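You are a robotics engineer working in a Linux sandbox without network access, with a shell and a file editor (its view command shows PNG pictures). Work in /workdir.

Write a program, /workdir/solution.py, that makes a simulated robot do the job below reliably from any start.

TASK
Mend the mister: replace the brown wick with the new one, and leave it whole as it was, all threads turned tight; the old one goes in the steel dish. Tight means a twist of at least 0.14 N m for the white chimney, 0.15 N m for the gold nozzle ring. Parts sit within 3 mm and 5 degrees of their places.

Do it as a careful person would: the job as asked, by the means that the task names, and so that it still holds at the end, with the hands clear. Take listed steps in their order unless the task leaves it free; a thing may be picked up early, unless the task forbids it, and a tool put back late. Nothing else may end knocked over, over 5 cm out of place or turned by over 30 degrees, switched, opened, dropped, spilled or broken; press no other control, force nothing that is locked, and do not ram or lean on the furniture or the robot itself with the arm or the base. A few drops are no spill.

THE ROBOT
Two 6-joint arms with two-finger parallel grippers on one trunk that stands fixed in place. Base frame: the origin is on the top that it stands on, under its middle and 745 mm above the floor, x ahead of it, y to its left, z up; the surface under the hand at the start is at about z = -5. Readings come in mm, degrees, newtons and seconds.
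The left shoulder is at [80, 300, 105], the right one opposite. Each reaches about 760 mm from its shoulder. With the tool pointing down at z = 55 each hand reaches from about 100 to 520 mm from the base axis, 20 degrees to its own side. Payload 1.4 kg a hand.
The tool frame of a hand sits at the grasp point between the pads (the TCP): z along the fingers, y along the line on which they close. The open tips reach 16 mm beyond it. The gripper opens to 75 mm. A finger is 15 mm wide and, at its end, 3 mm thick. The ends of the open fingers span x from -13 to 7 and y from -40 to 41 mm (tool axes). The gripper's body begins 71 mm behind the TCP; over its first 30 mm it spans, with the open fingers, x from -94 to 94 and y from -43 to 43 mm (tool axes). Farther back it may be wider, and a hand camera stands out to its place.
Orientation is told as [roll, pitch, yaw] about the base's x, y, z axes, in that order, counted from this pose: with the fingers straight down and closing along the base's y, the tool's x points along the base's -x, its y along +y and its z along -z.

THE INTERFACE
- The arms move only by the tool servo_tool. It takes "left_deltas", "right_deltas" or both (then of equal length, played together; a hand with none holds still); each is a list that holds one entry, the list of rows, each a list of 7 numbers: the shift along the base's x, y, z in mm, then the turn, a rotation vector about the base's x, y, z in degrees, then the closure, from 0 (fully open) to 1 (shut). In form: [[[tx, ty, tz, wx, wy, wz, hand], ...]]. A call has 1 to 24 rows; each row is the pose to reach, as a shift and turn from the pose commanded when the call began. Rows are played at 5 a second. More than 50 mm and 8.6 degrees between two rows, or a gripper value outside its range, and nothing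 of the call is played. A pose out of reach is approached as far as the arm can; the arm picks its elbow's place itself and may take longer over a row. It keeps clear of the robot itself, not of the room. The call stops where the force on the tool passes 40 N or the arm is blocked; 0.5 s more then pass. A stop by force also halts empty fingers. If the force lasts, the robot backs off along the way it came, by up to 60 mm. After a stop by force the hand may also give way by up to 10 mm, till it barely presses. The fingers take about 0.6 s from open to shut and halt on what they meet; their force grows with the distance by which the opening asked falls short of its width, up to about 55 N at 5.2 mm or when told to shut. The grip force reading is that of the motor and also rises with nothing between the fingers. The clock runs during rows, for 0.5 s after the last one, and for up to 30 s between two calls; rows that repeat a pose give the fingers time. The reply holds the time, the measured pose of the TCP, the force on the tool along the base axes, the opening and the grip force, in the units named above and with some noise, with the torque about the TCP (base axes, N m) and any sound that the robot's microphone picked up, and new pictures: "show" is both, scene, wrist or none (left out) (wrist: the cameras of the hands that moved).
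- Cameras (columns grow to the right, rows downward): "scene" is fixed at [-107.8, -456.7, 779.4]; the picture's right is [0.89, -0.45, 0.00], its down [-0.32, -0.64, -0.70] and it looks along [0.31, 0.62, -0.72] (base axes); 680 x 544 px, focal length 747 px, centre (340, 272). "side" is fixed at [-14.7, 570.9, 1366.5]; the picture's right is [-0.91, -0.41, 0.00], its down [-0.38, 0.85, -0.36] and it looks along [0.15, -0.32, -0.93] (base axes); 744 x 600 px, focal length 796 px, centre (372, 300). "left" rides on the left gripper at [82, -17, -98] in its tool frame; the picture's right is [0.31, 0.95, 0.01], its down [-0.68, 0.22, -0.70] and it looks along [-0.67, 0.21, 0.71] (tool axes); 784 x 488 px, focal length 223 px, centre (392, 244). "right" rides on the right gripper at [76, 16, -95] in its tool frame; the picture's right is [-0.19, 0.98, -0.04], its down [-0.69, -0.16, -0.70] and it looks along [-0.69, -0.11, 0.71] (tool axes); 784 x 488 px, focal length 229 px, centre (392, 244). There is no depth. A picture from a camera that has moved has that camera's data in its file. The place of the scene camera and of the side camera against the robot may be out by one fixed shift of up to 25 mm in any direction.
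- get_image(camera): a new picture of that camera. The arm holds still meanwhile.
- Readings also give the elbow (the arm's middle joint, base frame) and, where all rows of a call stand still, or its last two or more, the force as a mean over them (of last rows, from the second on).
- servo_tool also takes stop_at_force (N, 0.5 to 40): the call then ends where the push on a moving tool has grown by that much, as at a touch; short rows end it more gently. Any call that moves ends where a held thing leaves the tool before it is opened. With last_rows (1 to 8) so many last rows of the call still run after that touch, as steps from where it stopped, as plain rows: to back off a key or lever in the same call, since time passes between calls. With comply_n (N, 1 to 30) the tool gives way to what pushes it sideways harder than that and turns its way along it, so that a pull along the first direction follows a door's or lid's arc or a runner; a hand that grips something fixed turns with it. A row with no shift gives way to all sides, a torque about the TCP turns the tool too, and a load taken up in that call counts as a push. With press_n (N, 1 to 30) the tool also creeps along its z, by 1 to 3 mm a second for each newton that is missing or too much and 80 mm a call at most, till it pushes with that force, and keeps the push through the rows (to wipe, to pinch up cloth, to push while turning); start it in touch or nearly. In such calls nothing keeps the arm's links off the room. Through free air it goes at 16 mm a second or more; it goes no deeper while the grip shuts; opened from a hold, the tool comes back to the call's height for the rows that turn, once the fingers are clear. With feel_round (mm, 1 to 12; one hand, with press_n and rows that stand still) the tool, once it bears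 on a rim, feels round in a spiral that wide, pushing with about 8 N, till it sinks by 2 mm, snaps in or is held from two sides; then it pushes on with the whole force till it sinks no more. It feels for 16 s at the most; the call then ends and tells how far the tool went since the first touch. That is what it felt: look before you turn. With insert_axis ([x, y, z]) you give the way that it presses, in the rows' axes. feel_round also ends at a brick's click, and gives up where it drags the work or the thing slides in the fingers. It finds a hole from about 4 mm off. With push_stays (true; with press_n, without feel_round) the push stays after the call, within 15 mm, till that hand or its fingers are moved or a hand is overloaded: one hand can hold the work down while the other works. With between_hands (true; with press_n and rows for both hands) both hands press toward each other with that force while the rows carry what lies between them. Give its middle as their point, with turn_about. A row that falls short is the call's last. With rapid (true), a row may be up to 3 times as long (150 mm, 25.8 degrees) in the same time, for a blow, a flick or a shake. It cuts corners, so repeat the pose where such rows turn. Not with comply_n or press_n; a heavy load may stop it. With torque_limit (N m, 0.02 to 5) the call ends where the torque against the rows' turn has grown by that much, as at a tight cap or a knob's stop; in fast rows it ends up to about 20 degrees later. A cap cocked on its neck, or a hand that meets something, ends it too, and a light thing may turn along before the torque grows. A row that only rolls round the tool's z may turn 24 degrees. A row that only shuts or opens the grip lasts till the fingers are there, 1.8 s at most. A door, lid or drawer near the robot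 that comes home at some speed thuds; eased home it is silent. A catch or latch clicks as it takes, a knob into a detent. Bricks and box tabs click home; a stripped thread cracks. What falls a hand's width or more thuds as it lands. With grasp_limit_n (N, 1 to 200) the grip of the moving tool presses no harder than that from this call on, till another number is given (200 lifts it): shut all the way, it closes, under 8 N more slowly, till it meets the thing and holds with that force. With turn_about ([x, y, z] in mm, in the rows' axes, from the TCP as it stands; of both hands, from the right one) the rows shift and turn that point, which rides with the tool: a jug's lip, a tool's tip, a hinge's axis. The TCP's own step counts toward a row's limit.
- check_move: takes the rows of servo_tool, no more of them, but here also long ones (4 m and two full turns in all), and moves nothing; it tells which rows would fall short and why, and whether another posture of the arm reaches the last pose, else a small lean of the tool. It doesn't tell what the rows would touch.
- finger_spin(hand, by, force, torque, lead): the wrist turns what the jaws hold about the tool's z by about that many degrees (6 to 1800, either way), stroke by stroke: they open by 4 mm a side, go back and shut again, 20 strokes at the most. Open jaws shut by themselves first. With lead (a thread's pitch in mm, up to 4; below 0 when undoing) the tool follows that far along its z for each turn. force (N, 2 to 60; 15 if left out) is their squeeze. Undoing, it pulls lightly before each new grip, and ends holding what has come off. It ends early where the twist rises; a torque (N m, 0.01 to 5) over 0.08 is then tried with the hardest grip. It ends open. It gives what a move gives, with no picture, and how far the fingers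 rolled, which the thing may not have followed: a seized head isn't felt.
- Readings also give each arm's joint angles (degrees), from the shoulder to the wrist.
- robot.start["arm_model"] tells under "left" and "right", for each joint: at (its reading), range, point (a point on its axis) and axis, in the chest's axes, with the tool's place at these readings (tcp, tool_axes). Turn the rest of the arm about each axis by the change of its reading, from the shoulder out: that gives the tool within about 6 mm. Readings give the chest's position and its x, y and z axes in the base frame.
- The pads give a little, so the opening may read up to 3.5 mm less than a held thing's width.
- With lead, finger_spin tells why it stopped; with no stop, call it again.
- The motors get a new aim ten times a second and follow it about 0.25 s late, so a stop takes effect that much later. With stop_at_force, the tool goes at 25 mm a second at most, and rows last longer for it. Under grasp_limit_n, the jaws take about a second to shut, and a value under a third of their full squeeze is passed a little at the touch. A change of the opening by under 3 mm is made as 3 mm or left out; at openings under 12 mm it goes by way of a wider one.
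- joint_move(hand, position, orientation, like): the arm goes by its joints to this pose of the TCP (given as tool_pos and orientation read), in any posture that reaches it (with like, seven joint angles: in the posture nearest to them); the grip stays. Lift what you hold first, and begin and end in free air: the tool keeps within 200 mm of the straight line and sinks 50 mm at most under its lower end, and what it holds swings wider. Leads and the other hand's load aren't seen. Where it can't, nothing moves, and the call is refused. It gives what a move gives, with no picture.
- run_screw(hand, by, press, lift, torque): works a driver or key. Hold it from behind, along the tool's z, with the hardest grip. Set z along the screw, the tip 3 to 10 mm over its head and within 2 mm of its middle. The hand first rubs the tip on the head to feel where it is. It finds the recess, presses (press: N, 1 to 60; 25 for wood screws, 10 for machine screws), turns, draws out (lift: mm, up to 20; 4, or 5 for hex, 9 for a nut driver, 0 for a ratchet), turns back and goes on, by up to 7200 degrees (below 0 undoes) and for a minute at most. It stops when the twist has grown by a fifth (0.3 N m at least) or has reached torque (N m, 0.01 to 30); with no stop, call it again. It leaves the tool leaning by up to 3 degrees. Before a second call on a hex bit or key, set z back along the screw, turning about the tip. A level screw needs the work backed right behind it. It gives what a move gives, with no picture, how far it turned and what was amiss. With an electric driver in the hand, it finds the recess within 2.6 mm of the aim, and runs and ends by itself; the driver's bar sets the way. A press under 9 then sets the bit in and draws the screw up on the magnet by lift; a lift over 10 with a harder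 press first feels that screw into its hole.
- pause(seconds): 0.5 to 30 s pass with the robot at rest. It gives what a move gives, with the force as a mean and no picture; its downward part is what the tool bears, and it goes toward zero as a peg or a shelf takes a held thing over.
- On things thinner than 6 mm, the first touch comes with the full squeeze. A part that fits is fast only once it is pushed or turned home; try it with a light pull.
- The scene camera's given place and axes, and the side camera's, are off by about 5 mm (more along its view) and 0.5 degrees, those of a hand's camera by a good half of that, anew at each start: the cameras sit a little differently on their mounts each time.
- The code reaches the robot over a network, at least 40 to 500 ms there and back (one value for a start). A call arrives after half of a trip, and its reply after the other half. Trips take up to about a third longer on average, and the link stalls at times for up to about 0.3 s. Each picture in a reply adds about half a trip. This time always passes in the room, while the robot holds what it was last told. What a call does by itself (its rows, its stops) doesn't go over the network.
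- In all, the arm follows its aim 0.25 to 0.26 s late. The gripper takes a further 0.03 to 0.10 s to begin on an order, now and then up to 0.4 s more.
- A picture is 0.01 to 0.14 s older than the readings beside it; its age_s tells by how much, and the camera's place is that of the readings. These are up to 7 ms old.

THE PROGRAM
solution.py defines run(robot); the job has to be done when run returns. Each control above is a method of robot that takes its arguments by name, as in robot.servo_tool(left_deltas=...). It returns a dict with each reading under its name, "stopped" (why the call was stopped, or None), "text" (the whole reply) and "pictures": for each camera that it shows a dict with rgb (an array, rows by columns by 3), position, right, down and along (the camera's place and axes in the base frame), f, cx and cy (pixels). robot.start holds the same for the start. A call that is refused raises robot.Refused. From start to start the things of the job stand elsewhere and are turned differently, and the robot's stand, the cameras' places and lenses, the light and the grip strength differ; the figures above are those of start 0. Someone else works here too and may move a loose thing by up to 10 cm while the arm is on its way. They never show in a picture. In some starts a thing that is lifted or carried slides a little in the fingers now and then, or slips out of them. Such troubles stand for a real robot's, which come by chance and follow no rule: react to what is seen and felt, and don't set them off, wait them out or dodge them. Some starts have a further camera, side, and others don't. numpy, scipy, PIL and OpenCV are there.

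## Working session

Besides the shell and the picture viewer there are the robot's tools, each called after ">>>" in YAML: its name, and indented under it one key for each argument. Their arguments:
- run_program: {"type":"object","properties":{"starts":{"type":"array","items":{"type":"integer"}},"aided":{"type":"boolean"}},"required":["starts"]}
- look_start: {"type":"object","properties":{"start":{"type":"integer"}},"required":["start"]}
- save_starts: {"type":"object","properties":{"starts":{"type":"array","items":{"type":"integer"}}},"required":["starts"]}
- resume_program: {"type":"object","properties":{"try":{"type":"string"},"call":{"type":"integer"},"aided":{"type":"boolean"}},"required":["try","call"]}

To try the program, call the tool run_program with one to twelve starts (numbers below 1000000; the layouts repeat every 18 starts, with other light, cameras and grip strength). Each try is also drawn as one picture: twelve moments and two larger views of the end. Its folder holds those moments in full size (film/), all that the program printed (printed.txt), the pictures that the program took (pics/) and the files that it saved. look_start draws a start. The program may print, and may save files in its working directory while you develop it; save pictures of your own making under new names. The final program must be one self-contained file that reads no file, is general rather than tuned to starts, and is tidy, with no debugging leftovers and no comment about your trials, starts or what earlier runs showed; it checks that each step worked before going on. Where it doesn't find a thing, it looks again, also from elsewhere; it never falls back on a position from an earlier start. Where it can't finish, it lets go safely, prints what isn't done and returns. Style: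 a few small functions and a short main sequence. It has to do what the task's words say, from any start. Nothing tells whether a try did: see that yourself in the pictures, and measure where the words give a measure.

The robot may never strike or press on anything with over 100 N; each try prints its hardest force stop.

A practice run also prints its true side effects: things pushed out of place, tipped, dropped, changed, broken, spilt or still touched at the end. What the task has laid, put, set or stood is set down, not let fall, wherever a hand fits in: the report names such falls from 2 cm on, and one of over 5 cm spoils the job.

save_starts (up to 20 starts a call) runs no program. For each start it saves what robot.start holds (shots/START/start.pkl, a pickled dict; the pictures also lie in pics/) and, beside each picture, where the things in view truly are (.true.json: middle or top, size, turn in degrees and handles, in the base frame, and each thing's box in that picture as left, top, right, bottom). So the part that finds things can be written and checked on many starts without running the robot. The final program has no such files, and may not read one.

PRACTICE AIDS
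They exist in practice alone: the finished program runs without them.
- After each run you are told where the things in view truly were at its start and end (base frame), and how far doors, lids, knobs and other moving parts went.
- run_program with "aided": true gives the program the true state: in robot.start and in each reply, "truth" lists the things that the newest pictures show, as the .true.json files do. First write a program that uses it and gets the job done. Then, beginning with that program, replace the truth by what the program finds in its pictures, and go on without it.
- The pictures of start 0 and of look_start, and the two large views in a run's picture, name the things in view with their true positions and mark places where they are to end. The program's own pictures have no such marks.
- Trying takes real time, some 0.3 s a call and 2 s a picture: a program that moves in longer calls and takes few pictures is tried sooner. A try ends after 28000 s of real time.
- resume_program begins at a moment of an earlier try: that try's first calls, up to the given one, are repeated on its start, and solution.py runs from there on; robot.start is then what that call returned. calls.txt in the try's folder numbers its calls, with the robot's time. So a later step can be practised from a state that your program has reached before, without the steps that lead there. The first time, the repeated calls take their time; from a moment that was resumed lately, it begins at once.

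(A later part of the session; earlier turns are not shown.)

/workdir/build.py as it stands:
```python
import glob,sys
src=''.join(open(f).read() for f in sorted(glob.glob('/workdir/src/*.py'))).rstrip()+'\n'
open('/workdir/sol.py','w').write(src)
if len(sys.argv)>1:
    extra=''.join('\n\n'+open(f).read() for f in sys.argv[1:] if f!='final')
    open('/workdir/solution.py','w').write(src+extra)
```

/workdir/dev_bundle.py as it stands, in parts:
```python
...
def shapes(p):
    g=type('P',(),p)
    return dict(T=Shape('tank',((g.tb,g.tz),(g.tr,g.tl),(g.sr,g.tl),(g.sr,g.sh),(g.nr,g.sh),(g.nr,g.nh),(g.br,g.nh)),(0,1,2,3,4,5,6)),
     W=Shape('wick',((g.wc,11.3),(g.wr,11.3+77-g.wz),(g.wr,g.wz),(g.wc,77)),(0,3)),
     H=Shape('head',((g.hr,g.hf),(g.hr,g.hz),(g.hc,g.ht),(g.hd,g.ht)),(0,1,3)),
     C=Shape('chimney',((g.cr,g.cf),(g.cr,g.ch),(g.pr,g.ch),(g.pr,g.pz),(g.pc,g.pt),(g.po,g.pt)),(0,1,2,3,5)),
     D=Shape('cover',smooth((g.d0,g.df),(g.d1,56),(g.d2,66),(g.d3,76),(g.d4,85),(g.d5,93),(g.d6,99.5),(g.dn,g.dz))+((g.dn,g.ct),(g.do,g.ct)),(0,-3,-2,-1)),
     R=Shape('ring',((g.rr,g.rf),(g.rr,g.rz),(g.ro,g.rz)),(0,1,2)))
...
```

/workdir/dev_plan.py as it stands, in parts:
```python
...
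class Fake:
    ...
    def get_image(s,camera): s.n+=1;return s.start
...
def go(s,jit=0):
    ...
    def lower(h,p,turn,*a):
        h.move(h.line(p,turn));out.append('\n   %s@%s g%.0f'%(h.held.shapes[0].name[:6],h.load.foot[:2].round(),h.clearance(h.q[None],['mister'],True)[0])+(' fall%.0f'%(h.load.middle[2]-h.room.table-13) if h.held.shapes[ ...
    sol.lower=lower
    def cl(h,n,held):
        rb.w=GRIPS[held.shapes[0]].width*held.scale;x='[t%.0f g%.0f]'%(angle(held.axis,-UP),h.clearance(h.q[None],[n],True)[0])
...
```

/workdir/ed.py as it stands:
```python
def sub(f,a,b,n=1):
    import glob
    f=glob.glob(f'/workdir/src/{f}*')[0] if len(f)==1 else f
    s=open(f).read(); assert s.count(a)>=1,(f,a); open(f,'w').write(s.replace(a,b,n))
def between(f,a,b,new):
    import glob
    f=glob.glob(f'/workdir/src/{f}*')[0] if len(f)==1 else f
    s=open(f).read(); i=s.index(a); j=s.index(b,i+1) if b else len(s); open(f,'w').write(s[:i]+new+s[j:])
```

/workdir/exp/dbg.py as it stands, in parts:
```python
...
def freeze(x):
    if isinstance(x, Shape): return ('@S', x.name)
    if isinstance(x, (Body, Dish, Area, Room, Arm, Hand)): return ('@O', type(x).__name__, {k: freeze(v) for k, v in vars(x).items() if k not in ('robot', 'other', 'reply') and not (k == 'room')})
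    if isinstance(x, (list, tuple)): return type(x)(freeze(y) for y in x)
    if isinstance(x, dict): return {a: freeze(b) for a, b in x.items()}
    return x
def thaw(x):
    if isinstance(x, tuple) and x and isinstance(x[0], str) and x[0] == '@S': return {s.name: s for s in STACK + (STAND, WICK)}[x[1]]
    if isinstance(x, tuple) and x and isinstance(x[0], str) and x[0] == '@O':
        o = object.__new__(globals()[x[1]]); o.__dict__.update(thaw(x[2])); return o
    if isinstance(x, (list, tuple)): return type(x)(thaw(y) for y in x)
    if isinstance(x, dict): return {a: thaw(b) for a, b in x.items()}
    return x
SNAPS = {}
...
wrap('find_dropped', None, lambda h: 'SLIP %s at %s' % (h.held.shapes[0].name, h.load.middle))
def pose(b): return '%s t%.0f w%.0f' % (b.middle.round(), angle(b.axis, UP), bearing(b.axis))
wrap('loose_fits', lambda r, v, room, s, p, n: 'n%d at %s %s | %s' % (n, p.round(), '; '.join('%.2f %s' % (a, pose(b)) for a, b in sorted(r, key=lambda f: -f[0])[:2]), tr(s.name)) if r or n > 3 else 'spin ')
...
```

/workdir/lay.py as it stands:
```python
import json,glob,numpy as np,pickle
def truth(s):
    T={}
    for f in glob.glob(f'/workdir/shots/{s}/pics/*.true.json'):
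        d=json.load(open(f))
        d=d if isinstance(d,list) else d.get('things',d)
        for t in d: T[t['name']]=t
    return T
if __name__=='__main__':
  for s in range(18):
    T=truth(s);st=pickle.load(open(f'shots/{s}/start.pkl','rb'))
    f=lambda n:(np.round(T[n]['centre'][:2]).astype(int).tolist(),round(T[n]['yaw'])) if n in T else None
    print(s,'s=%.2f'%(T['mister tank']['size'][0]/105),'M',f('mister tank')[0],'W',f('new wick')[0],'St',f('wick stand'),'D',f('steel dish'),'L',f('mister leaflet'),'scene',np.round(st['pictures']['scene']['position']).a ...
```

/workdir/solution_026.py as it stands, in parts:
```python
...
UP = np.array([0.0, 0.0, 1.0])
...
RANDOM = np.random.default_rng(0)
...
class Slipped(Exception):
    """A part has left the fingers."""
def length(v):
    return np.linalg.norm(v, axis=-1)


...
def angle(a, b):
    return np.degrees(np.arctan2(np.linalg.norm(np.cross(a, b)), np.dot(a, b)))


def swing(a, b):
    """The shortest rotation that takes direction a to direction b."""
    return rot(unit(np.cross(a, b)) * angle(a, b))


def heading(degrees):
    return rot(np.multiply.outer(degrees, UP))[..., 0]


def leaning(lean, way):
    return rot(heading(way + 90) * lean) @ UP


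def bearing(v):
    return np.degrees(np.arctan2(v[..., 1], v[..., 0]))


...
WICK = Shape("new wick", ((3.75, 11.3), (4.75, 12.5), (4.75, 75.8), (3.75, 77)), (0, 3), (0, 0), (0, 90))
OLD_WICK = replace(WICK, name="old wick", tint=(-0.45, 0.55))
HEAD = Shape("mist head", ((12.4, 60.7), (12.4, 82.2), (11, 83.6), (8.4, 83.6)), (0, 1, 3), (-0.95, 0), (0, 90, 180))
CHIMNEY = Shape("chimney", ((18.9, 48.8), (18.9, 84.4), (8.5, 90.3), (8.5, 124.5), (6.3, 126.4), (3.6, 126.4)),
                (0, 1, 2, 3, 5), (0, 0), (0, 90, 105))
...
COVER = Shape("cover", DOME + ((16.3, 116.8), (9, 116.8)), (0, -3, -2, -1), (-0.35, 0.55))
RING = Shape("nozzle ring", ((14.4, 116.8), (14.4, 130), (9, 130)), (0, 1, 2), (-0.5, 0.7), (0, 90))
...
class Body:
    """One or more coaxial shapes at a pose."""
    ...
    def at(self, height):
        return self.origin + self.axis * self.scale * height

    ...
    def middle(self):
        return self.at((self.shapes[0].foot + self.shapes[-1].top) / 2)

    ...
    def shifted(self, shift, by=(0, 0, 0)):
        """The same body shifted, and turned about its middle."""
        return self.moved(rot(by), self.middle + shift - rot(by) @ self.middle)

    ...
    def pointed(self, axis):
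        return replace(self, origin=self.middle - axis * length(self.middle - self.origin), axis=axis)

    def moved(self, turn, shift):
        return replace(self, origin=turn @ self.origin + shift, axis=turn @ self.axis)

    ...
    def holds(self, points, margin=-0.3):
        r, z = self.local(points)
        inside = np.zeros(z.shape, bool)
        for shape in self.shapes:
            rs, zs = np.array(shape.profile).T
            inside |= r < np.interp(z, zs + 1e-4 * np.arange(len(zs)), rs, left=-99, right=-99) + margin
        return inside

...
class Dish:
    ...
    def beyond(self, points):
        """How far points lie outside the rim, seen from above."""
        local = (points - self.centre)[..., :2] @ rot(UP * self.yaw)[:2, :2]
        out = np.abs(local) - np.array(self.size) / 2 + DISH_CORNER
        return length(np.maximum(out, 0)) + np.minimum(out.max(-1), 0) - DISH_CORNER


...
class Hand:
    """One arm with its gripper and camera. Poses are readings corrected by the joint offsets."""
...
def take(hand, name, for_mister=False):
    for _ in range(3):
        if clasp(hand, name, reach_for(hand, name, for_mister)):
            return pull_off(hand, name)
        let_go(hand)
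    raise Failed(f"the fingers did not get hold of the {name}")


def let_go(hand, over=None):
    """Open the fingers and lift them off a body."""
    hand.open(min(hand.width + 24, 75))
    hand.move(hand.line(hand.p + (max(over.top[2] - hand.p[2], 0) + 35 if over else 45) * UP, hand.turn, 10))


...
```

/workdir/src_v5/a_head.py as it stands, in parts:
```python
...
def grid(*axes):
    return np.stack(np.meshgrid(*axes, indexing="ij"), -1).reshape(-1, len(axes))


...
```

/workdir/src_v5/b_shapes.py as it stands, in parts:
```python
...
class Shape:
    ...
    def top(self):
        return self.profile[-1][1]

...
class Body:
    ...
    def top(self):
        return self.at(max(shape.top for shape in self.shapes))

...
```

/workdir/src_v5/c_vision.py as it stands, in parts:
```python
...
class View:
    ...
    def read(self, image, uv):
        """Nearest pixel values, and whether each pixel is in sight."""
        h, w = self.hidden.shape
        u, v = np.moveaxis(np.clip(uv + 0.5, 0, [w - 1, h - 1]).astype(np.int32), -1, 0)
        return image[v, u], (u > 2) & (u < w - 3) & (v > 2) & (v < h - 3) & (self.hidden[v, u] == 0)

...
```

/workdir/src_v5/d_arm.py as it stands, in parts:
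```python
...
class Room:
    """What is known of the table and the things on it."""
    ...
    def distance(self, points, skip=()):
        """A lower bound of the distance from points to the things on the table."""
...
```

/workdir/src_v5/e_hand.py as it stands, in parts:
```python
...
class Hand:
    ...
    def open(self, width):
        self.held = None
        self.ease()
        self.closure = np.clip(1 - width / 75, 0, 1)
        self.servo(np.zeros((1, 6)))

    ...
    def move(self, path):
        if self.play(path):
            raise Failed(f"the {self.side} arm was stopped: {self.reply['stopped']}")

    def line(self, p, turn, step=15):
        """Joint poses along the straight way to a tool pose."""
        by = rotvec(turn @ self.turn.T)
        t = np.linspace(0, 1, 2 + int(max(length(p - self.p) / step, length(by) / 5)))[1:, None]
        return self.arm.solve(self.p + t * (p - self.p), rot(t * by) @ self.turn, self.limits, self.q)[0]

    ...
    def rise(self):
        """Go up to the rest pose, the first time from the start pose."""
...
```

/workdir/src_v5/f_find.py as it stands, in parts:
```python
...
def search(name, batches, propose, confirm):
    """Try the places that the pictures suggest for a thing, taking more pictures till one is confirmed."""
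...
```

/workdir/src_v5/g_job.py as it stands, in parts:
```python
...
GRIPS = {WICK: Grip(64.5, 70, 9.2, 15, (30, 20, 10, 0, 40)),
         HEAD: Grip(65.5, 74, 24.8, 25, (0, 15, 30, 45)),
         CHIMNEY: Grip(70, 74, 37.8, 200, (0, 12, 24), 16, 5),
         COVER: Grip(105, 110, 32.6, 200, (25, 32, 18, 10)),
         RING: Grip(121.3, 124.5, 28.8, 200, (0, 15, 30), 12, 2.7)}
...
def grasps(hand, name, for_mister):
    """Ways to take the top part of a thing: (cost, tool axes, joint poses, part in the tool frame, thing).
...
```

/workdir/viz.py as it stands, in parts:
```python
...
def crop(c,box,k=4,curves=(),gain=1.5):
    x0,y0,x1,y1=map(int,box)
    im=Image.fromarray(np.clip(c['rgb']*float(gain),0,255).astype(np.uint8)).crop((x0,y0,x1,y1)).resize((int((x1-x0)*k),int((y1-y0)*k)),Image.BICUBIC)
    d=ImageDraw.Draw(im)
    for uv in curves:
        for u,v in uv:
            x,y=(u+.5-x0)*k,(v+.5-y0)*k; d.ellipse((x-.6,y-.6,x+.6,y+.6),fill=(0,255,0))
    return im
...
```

```bash
cd /workdir && cat replay.py | cut -c1-240; ls exp; cat sm.sh; python3 - <<'EOF'
from PIL import Image
M=Image.new('RGB',(1176,488))
for i,n in enumerate((250,253,257)):
    M.paste(Image.open(f'/workdir/runs/028_start125/pics/{n}_right.png').crop((196,0,588,488)),(392*i,0))
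M.save('/workdir/m1.png')
EOF
python3 build.py exp/dbg.py
```

```text
"""Replay a debug run's replies through sol.py up to call N (or the first differing call); returns the frames there."""
import sys,pickle,glob,inspect
import sol
from sol import *
np.set_printoptions(precision=1,suppress=True,linewidth=200)
class Halt(BaseException): pass
class Replay:
    Refused=KeyError
    def __init__(s,run,stop):
        s.LOG=pickle.load(open(glob.glob(f'/workdir/runs/{run}')[0]+'/log.pkl','rb'))[0];s.i=0;s.stop=stop;s.start=s.get(0)
    def get(s,i):
        r=dict(s.LOG[i][2]);r['pictures']={k:dict(c,rgb=cv2.imdecode(c['png'],1)) for k,c in r.get('pictures',{}).items()};return r
    def __getattr__(s,n):
        def f(**k):
            s.i+=1;a=s.LOG[s.i] if s.i<len(s.LOG) else (None,{});d=[x for x in k if 'deltas' in x]
            same=a[0]==n and all(x in a[1] and np.shape(k[x])==np.shape(a[1][x]) and np.abs(np.array(k[x])-a[1][x]).max()<0.5 for x in d)
            if s.i>s.stop or not same:
                print('halt at',s.i,'same',same);s.call=k;s.frames={f.function:dict(f.frame.f_locals) for f in inspect.stack()};raise Halt()
            return s.get(s.i)
        return f
def replay(run,stop=1e9):
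    r=Replay(run,stop);sol.RANDOM.bit_generator.state=np.random.default_rng(0).bit_generator.state
    try: sol.run(r)
    except Halt: pass
    return r
base.py
chk.py
dbg.py
drop.py
e1.py
e10.py
e2.py
e3.py
e4.py
e5.py
e6.py
e7.py
e8.py
e9.py
log.py
#!/bin/bash
# short summary of mishaps in runs
for d in runs/$1*; do echo "== $d"; grep -h "SLIP\|meet_part\|lay_handy\|clasp False\|screw_down False\|call_in\|Failed\|NoWay\|Error\|END\|sits.*False" $d/dbg.txt | cut -c1-${2:-150} | sed 's/  */ /g' | head -${3:-30}; doneTraceback (most recent call last):
  File "<stdin>", line 4, in <module>
    fp = builtins.open(filename, "rb")
FileNotFoundError: [Errno 2] No such file or directory: '/workdir/runs/028_start125/pics/250_right.png'
```

View /workdir/m1.png

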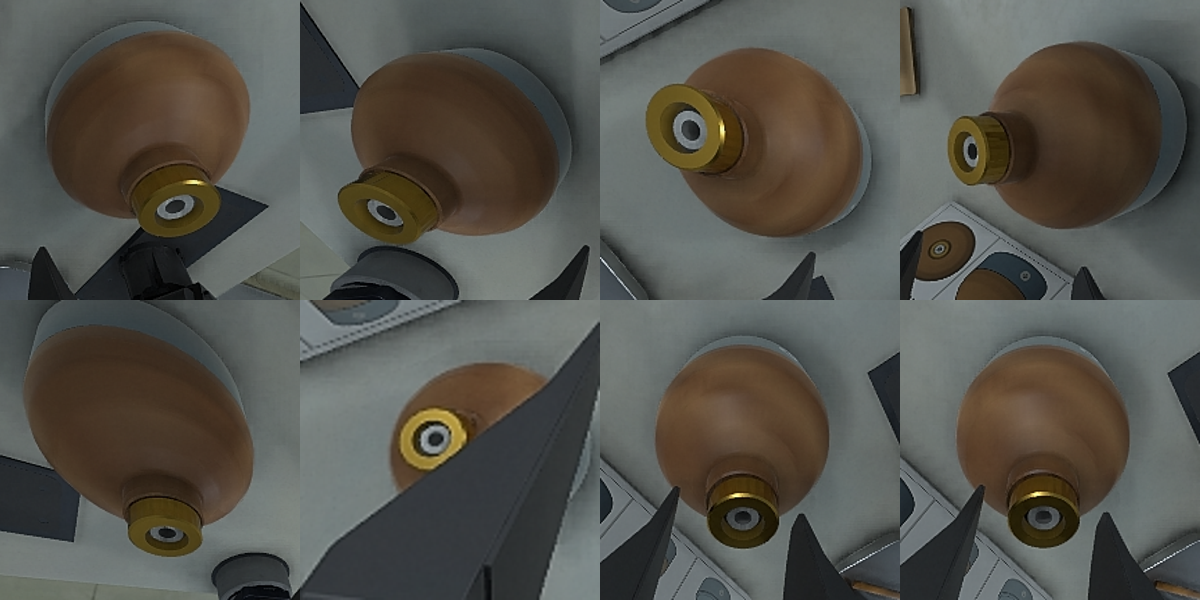

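>>> run_program:
  starts: [125]
  aided: true

```text
start 125: the program ran to its end; ended at 1308 s after 686 calls; force stops 0; side effects: none; picture: runs/029_start125/film.png
truly, at the start (base frame, mm): mister tank middle [170.0, -44.0, 27.0], turned 74.0 degrees; new wick middle [52.0, 119.0, 40.0], turned 101.0 degrees; wooden cover middle [170.0, -44.0, 83.0], turned 74.0 degrees; white chimney middle [170.0, -44.0, 91.0], turned 74.0 degrees; gold nozzle ring middle [170.0, -44.0, 131.0], turned 74.0 degrees; mist dish top [192.0, -467.0, -2.0], turned 76.0 degrees; steel dish middle [192.0, -467.0, 5.0], turned 76.0 degrees; wick stand middle [52.0, 119.0, 11.0], turned 97.0 degrees
truly, at the end (base frame, mm): mister tank middle [172.0, -47.0, 27.0], turned 70.0 degrees; new wick middle [173.0, -47.0, 43.0], turned 86.0 degrees; black mist head middle [172.0, -47.0, 73.0], turned 38.0 degrees; wooden cover middle [172.0, -46.0, 83.0], turned 79.0 degrees; white chimney middle [173.0, -47.0, 91.0], turned 15.0 degrees; gold nozzle ring middle [173.0, -47.0, 131.0], turned 47.0 degrees; brown wick middle [181.0, -455.0, 3.0], turned 150.0 degrees; mist dish top [191.0, -468.0, -2.0], turned 76.0 degrees; steel dish middle [191.0, -468.0, 5.0], turned 76.0 degrees
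[]  686  1308 END cpu 103 pics 83
```

```bash
cd /workdir && sed -n 233,250p runs/028_start125/calls.txt | tr '\n' ';'; ls runs/028_start125/pics | grep png | sed 's/_right.png/r/;s/_left.png/l/' | tr '\n' ' '
```

```text
233 499.3 s servo_tool;234 500.6 s servo_tool;235 501.9 s servo_tool;236 502.2 s get_image;237 505.9 s servo_tool;238 507.4 s check_move;239 512.6 s servo_tool;240 513.0 s get_image;241 515.3 s servo_tool;242 516.6 s servo_tool;243 518.6 s servo_tool;244 519.7 s check_move;245 525.4 s servo_tool;246 526.9 s servo_tool;247 527.3 s get_image;248 545.8 s check_move;249 548.2 s servo_tool;250 548.6 s get_image;000l 000r 000_scene.png 000_side.png 007r 011r 016r 021r 025r 029r 033r 037r 041r 047r 053r 058r 066r 081r 093r 105r 120r 133r 141r 149r 162r 166r 180r 193r 200r 214r 229r 244r 256r 267r 277r 281r 289r 293r 296r 300r 303r 315r 329r 332r 342r 343r 347r 362r 369l 372l 377l 380l 383l 386l 390l 393l 405l 408l 440r 445r 448r 458r 462r 477r 
```

```bash
cd /workdir && python3 - <<'EOF'
from PIL import Image
M=Image.new('RGB',(1200,748))
for i,n in enumerate((277,281,289,296)):
    M.paste(Image.open(f'/workdir/runs/028_start125/pics/{n}_right.png').resize((600,374)),(600*(i%2),374*(i//2)))
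M.save('/workdir/m1.png')
EOF
```

```text
(no output)
```

View /workdir/m1.png

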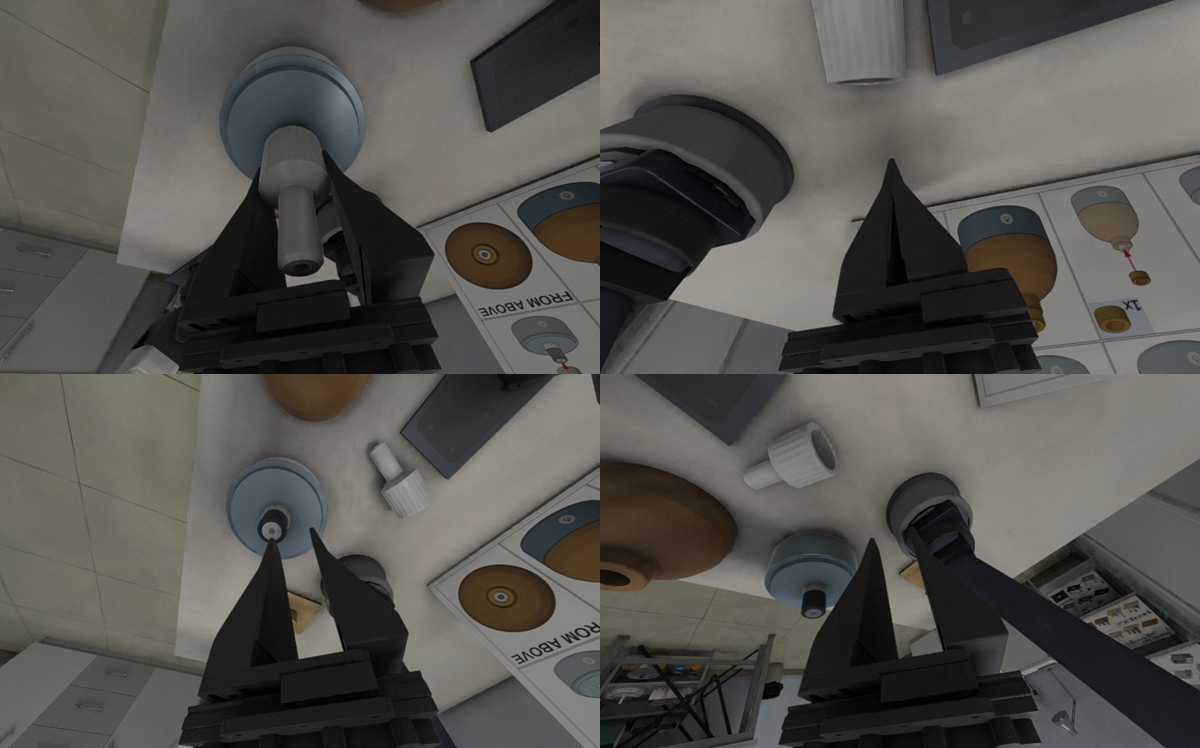

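```bash
cd /workdir && cat > solution.py <<'EOF'
def run(robot):
    print([l for l in robot.start['text'].split('\n') if not l.startswith(('left','chest'))])
    for i in range(3):
        r = robot.get_image(camera='right')
        print([(t['name'], t['centre'], t['tilt']) for t in r.get('truth', []) if 'chim' in t['name']])
    raise SystemExit
EOF
```

```text
(no output)
```

>>> resume_program:
  try: "028_start125"
  call: 239
  aided: true

```text
start 125: the program ran to its end; ended at 515 s after 3 calls; force stops 0; side effects: none; picture: runs/030_start125/film.png
truly, at the start (base frame, mm): mister tank middle [170.0, -44.0, 27.0], turned 74.0 degrees; new wick middle [52.0, 119.0, 40.0], turned 101.0 degrees; wooden cover middle [170.0, -44.0, 83.0], turned 74.0 degrees; white chimney middle [170.0, -44.0, 91.0], turned 74.0 degrees; gold nozzle ring middle [170.0, -44.0, 131.0], turned 74.0 degrees; mist dish top [192.0, -467.0, -2.0], turned 76.0 degrees; steel dish middle [192.0, -467.0, 5.0], turned 76.0 degrees; wick stand middle [52.0, 119.0, 11.0], turned 97.0 degrees
truly, at the end (base frame, mm): mister tank middle [170.0, -44.0, 27.0], turned 74.0 degrees; new wick middle [52.0, 119.0, 40.0], turned 101.0 degrees; black mist head middle [170.0, -44.0, 73.0], turned 74.0 degrees; wooden cover middle [219.0, -191.0, 35.0], turned 13.0 degrees; white chimney middle [76.0, -152.0, 13.0], turned 84.0 degrees; gold nozzle ring middle [204.0, -296.0, 1.0], turned -151.0 degrees; mist dish top [192.0, -467.0, -2.0], turned 76.0 degrees; mister leaflet middle [-215.0, -272.0, 127.0], turned 87.0 degrees; wick stand middle [52.0, 119.0, 11.0], turned 97.0 degrees; steel dish middle [192.0, -467.0, 5.0], turned 76.0 degrees
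['clock: 512.6', 'right_tool_pos: [-34.2, -149.7, 58.0]', 'right_orientation: [-0.6, -2.8, 176.2]', 'right_ft_force: [1.3, -2.2, -0.4]', 'right_ft_torque: [0.02, 0.04, 0.03]', 'right_width: 40.8', 'right_finger_force: 0.1', 'right_joint angles: [130.8, -15.1, 0.0, 132.6, 60.1, 88.4, -45.4]', 'right_elbow: [92.0, -336.9, 359.9]', "right joints allow a turn about the tool's z of: [60.0, -70.0]"]
[('white chimney', [72.0, -156.0, 21.0], 109)]
[('white chimney', [76.0, -152.0, 13.0], 105)]
[('white chimney', [76.0, -152.0, 13.0], 105)]
```

```bash
cd /workdir && cp solution_026.py solution.py && sed -n 44,50p dev_plan.py | cut -c200-520; cat > dev_drop.py <<'EOF'
"""Monte Carlo of dropped parts on the kinematic fake: dev_drop.py SHAPE first last"""
import sys;A=sys.argv[1:];sys.argv=sys.argv[:1]
import io,contextlib
from dev_plan import *
play0,fw0,lay0,pull0,lh0=Hand.play,Hand.first_way,sol.lay,sol.pull_off,sol.lay_handy
def truly_free(room,part):
    B=np.array([[*part.at(z),r*part.scale] for r,z in part.shapes[0].profile[::1+len(part.shapes[0].profile)//9]]+[[*part.middle,part.shapes[0].radius*part.scale]])
    pts=np.vstack([b[:3]+b[3]*heading(np.arange(0,360,30))@swing(UP,part.axis).T for b in B])
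    ok=length(pts[:,:2]).min()>54 and np.maximum(np.abs(pts[:,0]-60)-45,np.abs(np.abs(pts[:,1])-300)-108).min()>0
    u,n,z=((pts-room.leaflet[0])@room.leaflet[1]).T;ok&=np.maximum(np.abs(u)-210,np.abs(n)-96).min()>0
    ok&=room.dish.beyond(pts).min()>0
    for k,b in room.things.items():
        ok&= length((pts-b.origin)[:,:2]).min()>62 if k=='stand' else not b.holds(pts,1).any() and not b.holds(part.middle[None],1).any()
    return ok
def trial(shape,seed,at=None,verbose=False):
    R=np.random.default_rng(seed);S=dict(n=int(R.integers(2)) if shape not in(WICK,OLD_WICK) else 0,armed=False,log=[])
    def pull(h,name):
        r=pull0(h,name)
        if h.held.shapes[0] is shape: S['armed']=S['n']==0;S['n']-=1
        return r
    def play(h,path,**k):
        if S['armed'] and h.held:
            S['armed']=False;play0(h,path[:1+int(R.integers(len(path)))]);raise Slipped()
        return play0(h,path,**k)
    def dropped(h):
        lost=h.load;sol.let_go(h);room=h.room
        for i in range(999):
            part=Body((shape,),0*UP,UP,lost.scale).pointed(leaning(R.choice({CHIMNEY:[105,105,90],HEAD:[90,90,180],RING:[0,0,90],COVER:[0]}.get(shape,[90])),R.uniform(0,360) if at is None else at[2]))
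            part=part.shifted((lost.middle+R.normal(0,40+i,3) if at is None else np.array(at))-part.middle);part=part.shifted((room.table-part.lowest)*UP)
            if truly_free(room,part): break
        room.things[shape.name]=part;S['log'].append('%s t%.0f w%.0f'%(part.middle[:2].round(),angle(part.axis,UP),bearing(part.axis)));S['hand']=h;S['part']=part
    def fw(h,goals):
        try: return fw0(h,goals)
        except NoWay: S['log'].append(h.side[0]+traceback.extract_stack()[-3].name[:2]+str(min(len(goals),1)));raise
    def lay(h,p,turn):
        S['laid']=h.held.moved(turn,p);lay0(h,p,turn)
    def loose(h,s,place):
        part=S['laid'];part=part.pointed(leaning(105 if s is CHIMNEY else 90,bearing(part.axis)+R.normal(0,8)));h.room.things[s.name]=part.shifted((h.room.table-part.lowest)*UP);S['log'].append('LAID')
    Hand.play,Hand.first_way,sol.lay,sol.pull_off,sol.find_dropped,sol.find_loose=play,fw,lay,pull,dropped,loose
    sol.screw_down=lambda h:sol.let_go(h,h.room.things['mister']) or True
    sol.unscrew=lambda h:sol.take(h,'mister');sol.seen_in_place=lambda h:True;sol.find_again=lambda *a:None
    sol.RANDOM.bit_generator.state=np.random.default_rng(seed).bit_generator.state
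    o=io.StringIO()
    with contextlib.redirect_stdout(o): go(seed%18)
    o=o.getvalue();print('FAIL' if 'Stopped' in o else 'ok',shape.name,seed,'L%d'%(seed%18),*S['log'],o[9:o.index('. Not')] if 'Stopped' in o else '',flush=True)
    return S
if A:
    for s in (range(int(A[1]),int(A[2])) if len(A)==3 else map(int,A[1].split(','))): trial(getattr(sol,A[0]),s)
EOF
export OMP_NUM_THREADS=1 OPENBLAS_NUM_THREADS=1; (timeout 560 python3 dev_drop.py CHIMNEY 0 54 > mc1.txt 2>&1 & timeout 560 python3 dev_drop.py HEAD 0 54 > mc2.txt 2>&1; wait); for f in mc1.txt mc2.txt; do wc -l $f; grep -c LAID $f; grep -v "^ok" $f | cut -c1-170; done
```

```text
13) if h.held.shapes[0] is OLD_WICK else ''));return -14 if a==(14,) else 0




54 mc1.txt
0
FAIL chimney 0 L0 [275.  27.] t105 w10 'NoneType' object has no attribute 'shapes'
FAIL chimney 1 L1 [266. 225.] t90 w-11 lre0 lre0 rre0 lre0 rre0 lre0 rre0 lre0 the chimney does not sit
FAIL chimney 2 L2 [432.  98.] t105 w68 'NoneType' object has no attribute 'shapes'
FAIL chimney 3 L3 [76. 91.] t105 w-72 'NoneType' object has no attribute 'shapes'
FAIL chimney 4 L4 [243. -74.] t105 w138 'NoneType' object has no attribute 'shapes'
FAIL chimney 5 L5 [303. 299.] t105 w84 lre0 rre0 'NoneType' object has no attribute 'shapes'
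FAIL chimney 6 L6 [375. 216.] t105 w75 'NoneType' object has no attribute 'shapes'
FAIL chimney 7 L7 [270. 162.] t90 w-81 lre0 lre0 rre0 lre0 rre0 lre0 rre0 the chimney does not sit
FAIL chimney 8 L8 [286. 274.] t90 w158 'NoneType' object has no attribute 'shapes'
FAIL chimney 9 L9 [271. 103.] t90 w-143 'NoneType' object has no attribute 'shapes'
FAIL chimney 10 L10 [133. 260.] t90 w100 'NoneType' object has no attribute 'shapes'
FAIL chimney 11 L11 [146. 142.] t105 w124 lre0 rre0 lre0 rre0 lre0 the chimney could not be taken off
FAIL chimney 12 L12 [314. 401.] t90 w68 'NoneType' object has no attribute 'shapes'
FAIL chimney 13 L13 [209. 159.] t105 w-7 lre0 rre0 lre0 rre0 lre0 rre0 lre0 the chimney does not sit
FAIL chimney 14 L14 [155. -30.] t105 w-107 'NoneType' object has no attribute 'shapes'
FAIL chimney 15 L15 [220. -13.] t90 w-101 'NoneType' object has no attribute 'shapes'
FAIL chimney 16 L16 [256. 184.] t105 w-110 'NoneType' object has no attribute 'shapes'
FAIL chimney 17 L17 [ 103. -115.] t90 w82 'NoneType' object has no attribute 'shapes'
FAIL chimney 18 L0 [271.   8.] t90 w-95 'NoneType' object has no attribute 'shapes'
FAIL chimney 19 L1 [283.  65.] t90 w-127 'NoneType' object has no attribute 'shapes'
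FAIL chimney 20 L2 [425.  99.] t105 w44 'NoneType' object has no attribute 'shapes'
FAIL chimney 21 L3 [ 41. 116.] t105 w152 'NoneType' object has no attribute 'shapes'
FAIL chimney 22 L4 [104.  69.] t105 w32 'NoneType' object has no attribute 'shapes'
FAIL chimney 23 L5 [315. 109.] t105 w140 'NoneType' object has no attribute 'shapes'
FAIL chimney 24 L6 [285.  61.] t105 w-45 'NoneType' object has no attribute 'shapes'
FAIL chimney 25 L7 [126.  44.] t90 w78 'NoneType' object has no attribute 'shapes'
FAIL chimney 26 L8 [214.  98.] t105 w22 'NoneType' object has no attribute 'shapes'
FAIL chimney 27 L9 [268.  49.] t105 w4 'NoneType' object has no attribute 'shapes'
FAIL chimney 28 L10 [160. 277.] t105 w139 lre0 lre0 rre0 lre0 rre0 lre0 rre0 the chimney does not sit
FAIL chimney 29 L11 [178.  74.] t105 w-173 'NoneType' object has no attribute 'shapes'
FAIL chimney 30 L12 [110. 165.] t105 w-159 lre0 rre0 lre0 rre0 lre0 rre0 lre0 rre0 the chimney does not sit
FAIL chimney 31 L13 [290. 106.] t105 w94 lre0 rre0 lre0 rre0 lre0 rre0 lre0 the chimney does not sit
FAIL chimney 32 L14 [283. -41.] t90 w136 rre0 lre0 rre0 lre0 rre0 lre0 rre0 the chimney does not sit
FAIL chimney 33 L15 [232. -48.] t105 w-33 'NoneType' object has no attribute 'shapes'
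FAIL chimney 34 L16 [86. 17.] t90 w95 lre0 rre0 lre0 rre0 lre0 rre0 lre0 rre0 the chimney does not sit
FAIL chimney 35 L17 [ 57. -85.] t105 w-16 'NoneType' object has no attribute 'shapes'
FAIL chimney 36 L0 [258. -29.] t105 w178 'NoneType' object has no attribute 'shapes'
FAIL chimney 37 L1 [256.  35.] t105 w13 lre0 rre0 lre0 rre0 lre0 rre0 lre0 rre0 the chimney does not sit
FAIL chimney 38 L2 [418. 123.] t105 w-101 lre0 rre0 lre0 rre0 lre0 rre0 lre0 rre0 the chimney does not sit
FAIL chimney 39 L3 [90. 79.] t105 w49 'NoneType' object has no attribute 'shapes'
FAIL chimney 40 L4 [221.  15.] t105 w118 rre0 lre0 rre0 lre0 rre0 lre0 rre0 the chimney does not sit
FAIL chimney 41 L5 [333. 320.] t105 w-2 lre0 lre0 rre0 lre0 rre0 lre0 rre0 the chimney does not sit
FAIL chimney 42 L6 [274. 296.] t105 w-26 'NoneType' object has no attribute 'shapes'
FAIL chimney 43 L7 [359. 228.] t105 w-1 lre0 lre0 rre0 lre0 rre0 lre0 rre0 the chimney does not sit
FAIL chimney 44 L8 [305. 299.] t90 w146 'NoneType' object has no attribute 'shapes'
FAIL chimney 45 L9 [230.  66.] t105 w-73 'NoneType' object has no attribute 'shapes'
FAIL chimney 46 L10 [242. 228.] t105 w-176 'NoneType' object has no attribute 'shapes'
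FAIL chimney 47 L11 [114.  30.] t105 w167 'NoneType' object has no attribute 'shapes'
FAIL chimney 48 L12 [311. 224.] t105 w126 lre0 rre0 lre0 rre0 lre0 rre0 lre0 rre0 the chimney does not sit
FAIL chimney 49 L13 [228.   9.] t90 w-155 lre0 rre0 lre0 rre0 lre0 rre0 lre0 rre0 the chimney does not sit
FAIL chimney 50 L14 [253. -20.] t90 w13 'NoneType' object has no attribute 'shapes'
FAIL chimney 51 L15 [350. -43.] t90 w92 'NoneType' object has no attribute 'shapes'
FAIL chimney 52 L16 [276.  96.] t105 w143 'NoneType' object has no attribute 'shapes'
FAIL chimney 53 L17 [  93. -109.] t105 w108 rre0 'NoneType' object has no attribute 'shapes'
54 mc2.txt
18
FAIL mist head 0 L0 [218. -17.] t90 w15 lre0 rre0 lre0 rre0 lre0 rre0 lre0 the mist head does not sit
FAIL mist head 1 L1 [418. 243.] t180 w118 lai0 lpa0 LAID 'NoneType' object has no attribute 'shapes'
FAIL mist head 2 L2 [475. 159.] t90 w68 'NoneType' object has no attribute 'shapes'
FAIL mist head 3 L3 [223.  54.] t90 w-72 lre0 rre0 lre0 rre0 lre0 rre0 lre0 the mist head does not sit
FAIL mist head 4 L4 [ 58. -49.] t90 w179 rre0 lre0 rre0 lre0 rre0 lre0 rre0 the mist head does not sit
FAIL mist head 5 L5 [304. 301.] t90 w84 'NoneType' object has no attribute 'shapes'
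FAIL mist head 6 L6 [329. 114.] t90 w-115 lre0 rre0 lre0 rre0 lre0 rre0 lre0 rre0 the mist head does not sit
FAIL mist head 7 L7 [257. 207.] t180 w99 lai0 lpa0 LAID 'NoneType' object has no attribute 'shapes'
FAIL mist head 8 L8 [110. -86.] t90 w115 'NoneType' object has no attribute 'shapes'
FAIL mist head 9 L9 [314. 194.] t180 w-143 lai0 lpa0 LAID 'NoneType' object has no attribute 'shapes'
FAIL mist head 10 L10 [186.  81.] t180 w156 lai0 lpa0 LAID lre0 lre0 rre0 lre0 rre0 lre0 the mist head does not sit
FAIL mist head 11 L11 [264. 207.] t90 w-76 lre0 rre0 lre0 rre0 lre0 the mist head could not be taken off
FAIL mist head 12 L12 [257.  85.] t180 w68 lai0 lpa0 LAID 'NoneType' object has no attribute 'shapes'
FAIL mist head 13 L13 [204. 157.] t90 w-7 lre0 rre0 lre0 rre0 lre0 rre0 lre0 the mist head does not sit
FAIL mist head 14 L14 [ 182. -369.] t90 w-107 'NoneType' object has no attribute 'shapes'
FAIL mist head 15 L15 [229. -18.] t180 w79 lai0 lpa0 LAID 'NoneType' object has no attribute 'shapes'
FAIL mist head 16 L16 [267. 158.] t180 w164 lai0 lpa0 LAID 'NoneType' object has no attribute 'shapes'
FAIL mist head 17 L17 [ 94. -83.] t90 w-140 'NoneType' object has no attribute 'shapes'
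FAIL mist head 18 L0 [275.  37.] t180 w-128 lai0 lpa0 LAID 'NoneType' object has no attribute 'shapes'
FAIL mist head 19 L1 [344. 220.] t90 w157 'NoneType' object has no attribute 'shapes'
FAIL mist head 20 L2 [461. 178.] t90 w44 'NoneType' object has no attribute 'shapes'
FAIL mist head 21 L3 [218.  67.] t90 w152 lre0 rre0 lre0 rre0 lre0 rre0 lre0 rre0 the mist head does not sit
FAIL mist head 22 L4 [ 286. -109.] t90 w-53 'NoneType' object has no attribute 'shapes'
FAIL mist head 23 L5 [156. 294.] t90 w46 'NoneType' object has no attribute 'shapes'
FAIL mist head 24 L6 [207.  -4.] t180 w-153 lpa0 LAID 'NoneType' object has no attribute 'shapes'
FAIL mist head 25 L7 [191.  85.] t180 w78 lai0 lpa0 LAID 'NoneType' object has no attribute 'shapes'
FAIL mist head 26 L8 [150.  16.] t180 w123 lai0 lpa0 lpa0 index 0 is out of bounds for axis 0 with size 0
FAIL mist head 27 L9 [323. 123.] t90 w4 'NoneType' object has no attribute 'shapes'
FAIL mist head 28 L10 [255. 120.] t90 w-65 'NoneType' object has no attribute 'shapes'
FAIL mist head 29 L11 [300. 264.] t90 w-173 'NoneType' object has no attribute 'shapes'
FAIL mist head 30 L12 [238.  39.] t90 w118 'NoneType' object has no attribute 'shapes'
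FAIL mist head 31 L13 [230. 145.] t90 w-114 'NoneType' object has no attribute 'shapes'
FAIL mist head 32 L14 [ 332. -349.] t180 w136 rai0 rpa0 LAID 'NoneType' object has no attribute 'shapes'
FAIL mist head 33 L15 [215.  57.] t90 w-33 'NoneType' object has no attribute 'shapes'
FAIL mist head 34 L16 [84. -2.] t180 w-85 lai0 lpa0 LAID 'NoneType' object has no attribute 'shapes'
FAIL mist head 35 L17 [ 76. -64.] t180 w-23 rre0 lre0 rre0 lre0 rre0 lre0 rre0 lre0 the mist head does not sit
FAIL mist head 36 L0 [203. -20.] t90 w-167 lre0 rre0 lre0 rre0 lre0 the mist head could not be taken off
FAIL mist head 37 L1 [346. 253.] t90 w25 lre0 rre0 lre0 rre0 lre0 the mist head could not be taken off
FAIL mist head 38 L2 [430. 168.] t90 w-101 'NoneType' object has no attribute 'shapes'
FAIL mist head 39 L3 [201.  74.] t90 w49 lre0 rre0 lre0 rre0 lre0 rre0 lre0 the mist head does not sit
FAIL mist head 40 L4 [ 235. -101.] t90 w-21 'NoneType' object has no attribute 'shapes'
FAIL mist head 41 L5 [327. 185.] t180 w-176 lai0 lpa0 LAID 'NoneType' object has no attribute 'shapes'
FAIL mist head 42 L6 [295. -24.] t90 w-51 'NoneType' object has no attribute 'shapes'
FAIL mist head 43 L7 [271. 137.] t90 w7 'NoneType' object has no attribute 'shapes'
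FAIL mist head 44 L8 [155.  17.] t180 w146 lai0 lpa0 lpa0 index 0 is out of bounds for axis 0 with size 0
FAIL mist head 45 L9 [212. 258.] t90 w169 lre0 lre0 rre0 lre0 rre0 lre0 rre0 the mist head does not sit
FAIL mist head 46 L10 [ 85. 151.] t90 w20 lre0 rre0 lre0 rre0 lre0 rre0 lre0 the mist head does not sit
FAIL mist head 47 L11 [257. 254.] t180 w72 lai0 lpa0 lla1 lpa0 LAID the left arm has no free way
FAIL mist head 48 L12 [256.  33.] t90 w-175 'NoneType' object has no attribute 'shapes'
FAIL mist head 49 L13 [215.  19.] t180 w25 lai0 lpa0 LAID 'NoneType' object has no attribute 'shapes'
FAIL mist head 50 L14 [ 291. -167.] t180 w-157 rai0 rpa0 LAID 'NoneType' object has no attribute 'shapes'
FAIL mist head 51 L15 [305.  92.] t180 w92 lai0 lpa0 LAID 'NoneType' object has no attribute 'shapes'
FAIL mist head 52 L16 [251. 170.] t90 w-173 'NoneType' object has no attribute 'shapes'
FAIL mist head 53 L17 [ -98. -266.] t180 w119 rai0 rpa0 LAID 'NoneType' object has no attribute 'shapes'
```

```bash
cd /workdir && python3 - <<'EOF'
from ed import sub
sub('dev_plan.py',"        h.move(h.line(p,turn));out.append(","        h.move(h.line(p,turn))\n        if not h.held: return 0\n        out.append(")
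EOF
cat > mk_scenes.py <<'EOF'
import sys;B=sys.argv[1:];sys.argv=sys.argv[:1]
from dev_drop import *
import re
exec(re.search(r'def freeze.*?(?=SNAPS)',open('exp/dbg.py').read(),re.S).group(0))
class Halt(BaseException): pass
def scenes(shape,seed):
    out=[];lg=sol.let_go
    def let(h,over=None):
        if traceback.extract_stack()[-2].name!='dropped': return lg(h,over)
        lost=h.load;lg(h);room=h.room;R=np.random.default_rng(seed)
        h.rise();h.other.rise()
        for k in range(2):
            for i in range(999):
                part=Body((shape,),0*UP,UP,lost.scale).pointed(leaning(R.choice({CHIMNEY:[105,105,90],HEAD:[90,90,180],RING:[0,0,90],COVER:[0]}.get(shape,[90])),R.uniform(0,360)))
                part=part.shifted(lost.middle+R.normal(0,40+i,3)-part.middle);part=part.shifted((room.table-part.lowest)*UP)
                if truly_free(room,part): break
            out.append((seed,freeze([room,h,h.other,part])))
        raise Halt()
    sol.let_go=let
    try: trial(shape,seed)
    except Halt: pass
    sol.let_go=lg;return out
def load(name):
    for seed,f in pickle.load(open(f'scenes_{name}.pkl','rb')):
        room,a,b,part=thaw(f);a.room=b.room=room;a.other,b.other=b,a;room.things[part.shapes[0].name]=part;yield seed,room,a,b,part
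for n in B: pickle.dump(sum((scenes(getattr(sol,n),s) for s in range(36)),[]),open(f'scenes_{n}.pkl','wb'))
EOF
export OMP_NUM_THREADS=1 OPENBLAS_NUM_THREADS=1; (timeout 570 python3 mk_scenes.py CHIMNEY RING COVER > mc1.txt 2>&1 & timeout 570 python3 mk_scenes.py HEAD WICK > mc2.txt 2>&1; wait); tail -n 3 mc1.txt mc2.txt | cut -c1-200; ls -la scenes_*
```

```text
==> mc1.txt <==

==> mc2.txt <==
-rw-r--r-- 1 agent agent 241258 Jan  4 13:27 scenes_CHIMNEY.pkl
-rw-r--r-- 1 agent agent 246616 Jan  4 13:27 scenes_HEAD.pkl
-rw-r--r-- 1 agent agent 231469 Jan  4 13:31 scenes_RING.pkl
-rw-r--r-- 1 agent agent 252588 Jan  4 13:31 scenes_WICK.pkl
```

```bash
cd /workdir && export OMP_NUM_THREADS=1 OPENBLAS_NUM_THREADS=1; (timeout 570 python3 mk_scenes.py COVER > mc1.txt 2>&1 &) ; cat > t29.py <<'EOF'
import sys;C=sys.argv[1:];sys.argv=sys.argv[:1]
from mk_scenes import *
gb0=sol.gripper_balls;dist0=Room.distance;FIX=sol.FIXTURES
def fine(width,camera):
    finger=np.array([[0,0,9,7],[-1,1,-2,8],[-12,1,-3,8],[-1,3,-16,9],[-14,3,-16,9],[-27,3,-18,9],[-3,7,-33,12],[-22,7,-33,12],[-40,7,-35,12],[-8,14,-54,17],[-33,14,-54,17],[-58,14,-54,17]],float)
    body=[[x,y,-86,28] for x in(-68,-26) for y in(-20,20)]+[[-44,0,-125,42],[25,camera[1]/2,-120,20],[*(camera+[6,0,-9]),28]]
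    return np.vstack([(finger+[0,width/2,0,0])*[1,s,1,1] for s in(1,-1)]+[body])
def dist(self,points,skip=()):
    out=np.abs(np.abs(points-[60,0,0])-[0,300,0])-[45,108,8]
    return np.minimum(dist0(self,points,skip),length(np.maximum(out,0)))
for name in C:
    res={}
    for seed,room,a,b,part in load(name):
        for var in ('base','plate','plate narrow','plate fine','plate fine narrow'):
            sol.gripper_balls=fine if 'fine' in var else gb0
            Room.distance,sol.FIXTURES=(dist,FIX[:2]) if 'plate' in var else (dist0,FIX)
            ok=False
            for h in(a,b):
                h.width=GRIPS[part.shapes[0]].width*part.scale+(12 if 'narrow' in var else 26)
                ok=ok or len(grasps(h,part.shapes[0].name,False))>0
            res.setdefault(var,[]).append(ok)
    print(name,{k:len(v)-sum(v) for k,v in res.items()},len(res['base']),flush=True)
EOF
timeout 570 python3 t29.py CHIMNEY HEAD RING WICK
```

```text
CHIMNEY {'base': 14, 'plate': 14, 'plate narrow': 10, 'plate fine': 13, 'plate fine narrow': 9} 72
HEAD {'base': 7, 'plate': 7, 'plate narrow': 5, 'plate fine': 5, 'plate fine narrow': 4} 72
RING {'base': 5, 'plate': 5, 'plate narrow': 5, 'plate fine': 5, 'plate fine narrow': 4} 72
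WICK {'base': 10, 'plate': 10, 'plate narrow': 6, 'plate fine': 9, 'plate fine narrow': 6} 72
```

```bash
cd /workdir && export OMP_NUM_THREADS=1 OPENBLAS_NUM_THREADS=1; cat > t30.py <<'EOF'
import sys;C=sys.argv[1:];sys.argv=sys.argv[:1]
from mk_scenes import *
tiles=[]
for name in C:
    for k,(seed,room,a,b,part) in enumerate(load(name)):
        n=part.shapes[0].name
        for h in(a,b): h.width=GRIPS[part.shapes[0]].width*part.scale+26
        if grasps(a,n,False) or grasps(b,n,False): continue
        P=part.middle*[1,1,0]+grid(np.arange(170,-170,-2.),np.arange(170,-170,-2.),[0]);im=np.full((len(P),3),255,np.uint8)
        for z,c in((5,200),(45,150),(80,90)): im[room.distance(P+z*UP,[n])<=0]=c
        im[part.holds(P+part.middle[2]*UP,0)|part.holds(P+part.top[2]*UP,0)]=(0,0,255)
        for h in (a,b): im[length(P-h.arm.base)<45]=(255,0,0)
        im=im.reshape(170,170,3);im[0]=im[:,0]=0;cv2.putText(im,'%s%d %d,%d'%(name[0],k,*part.middle[:2]),(2,12),0,.42,(0,100,0));tiles.append(im)
tiles+=[tiles[0]*0]*(-len(tiles)%8)
cv2.imwrite('m1.png',np.vstack([np.hstack(tiles[i:i+8]) for i in range(0,len(tiles),8)]))
EOF
timeout 570 python3 t30.py CHIMNEY HEAD RING WICK COVER
```

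```text
(no output)
```

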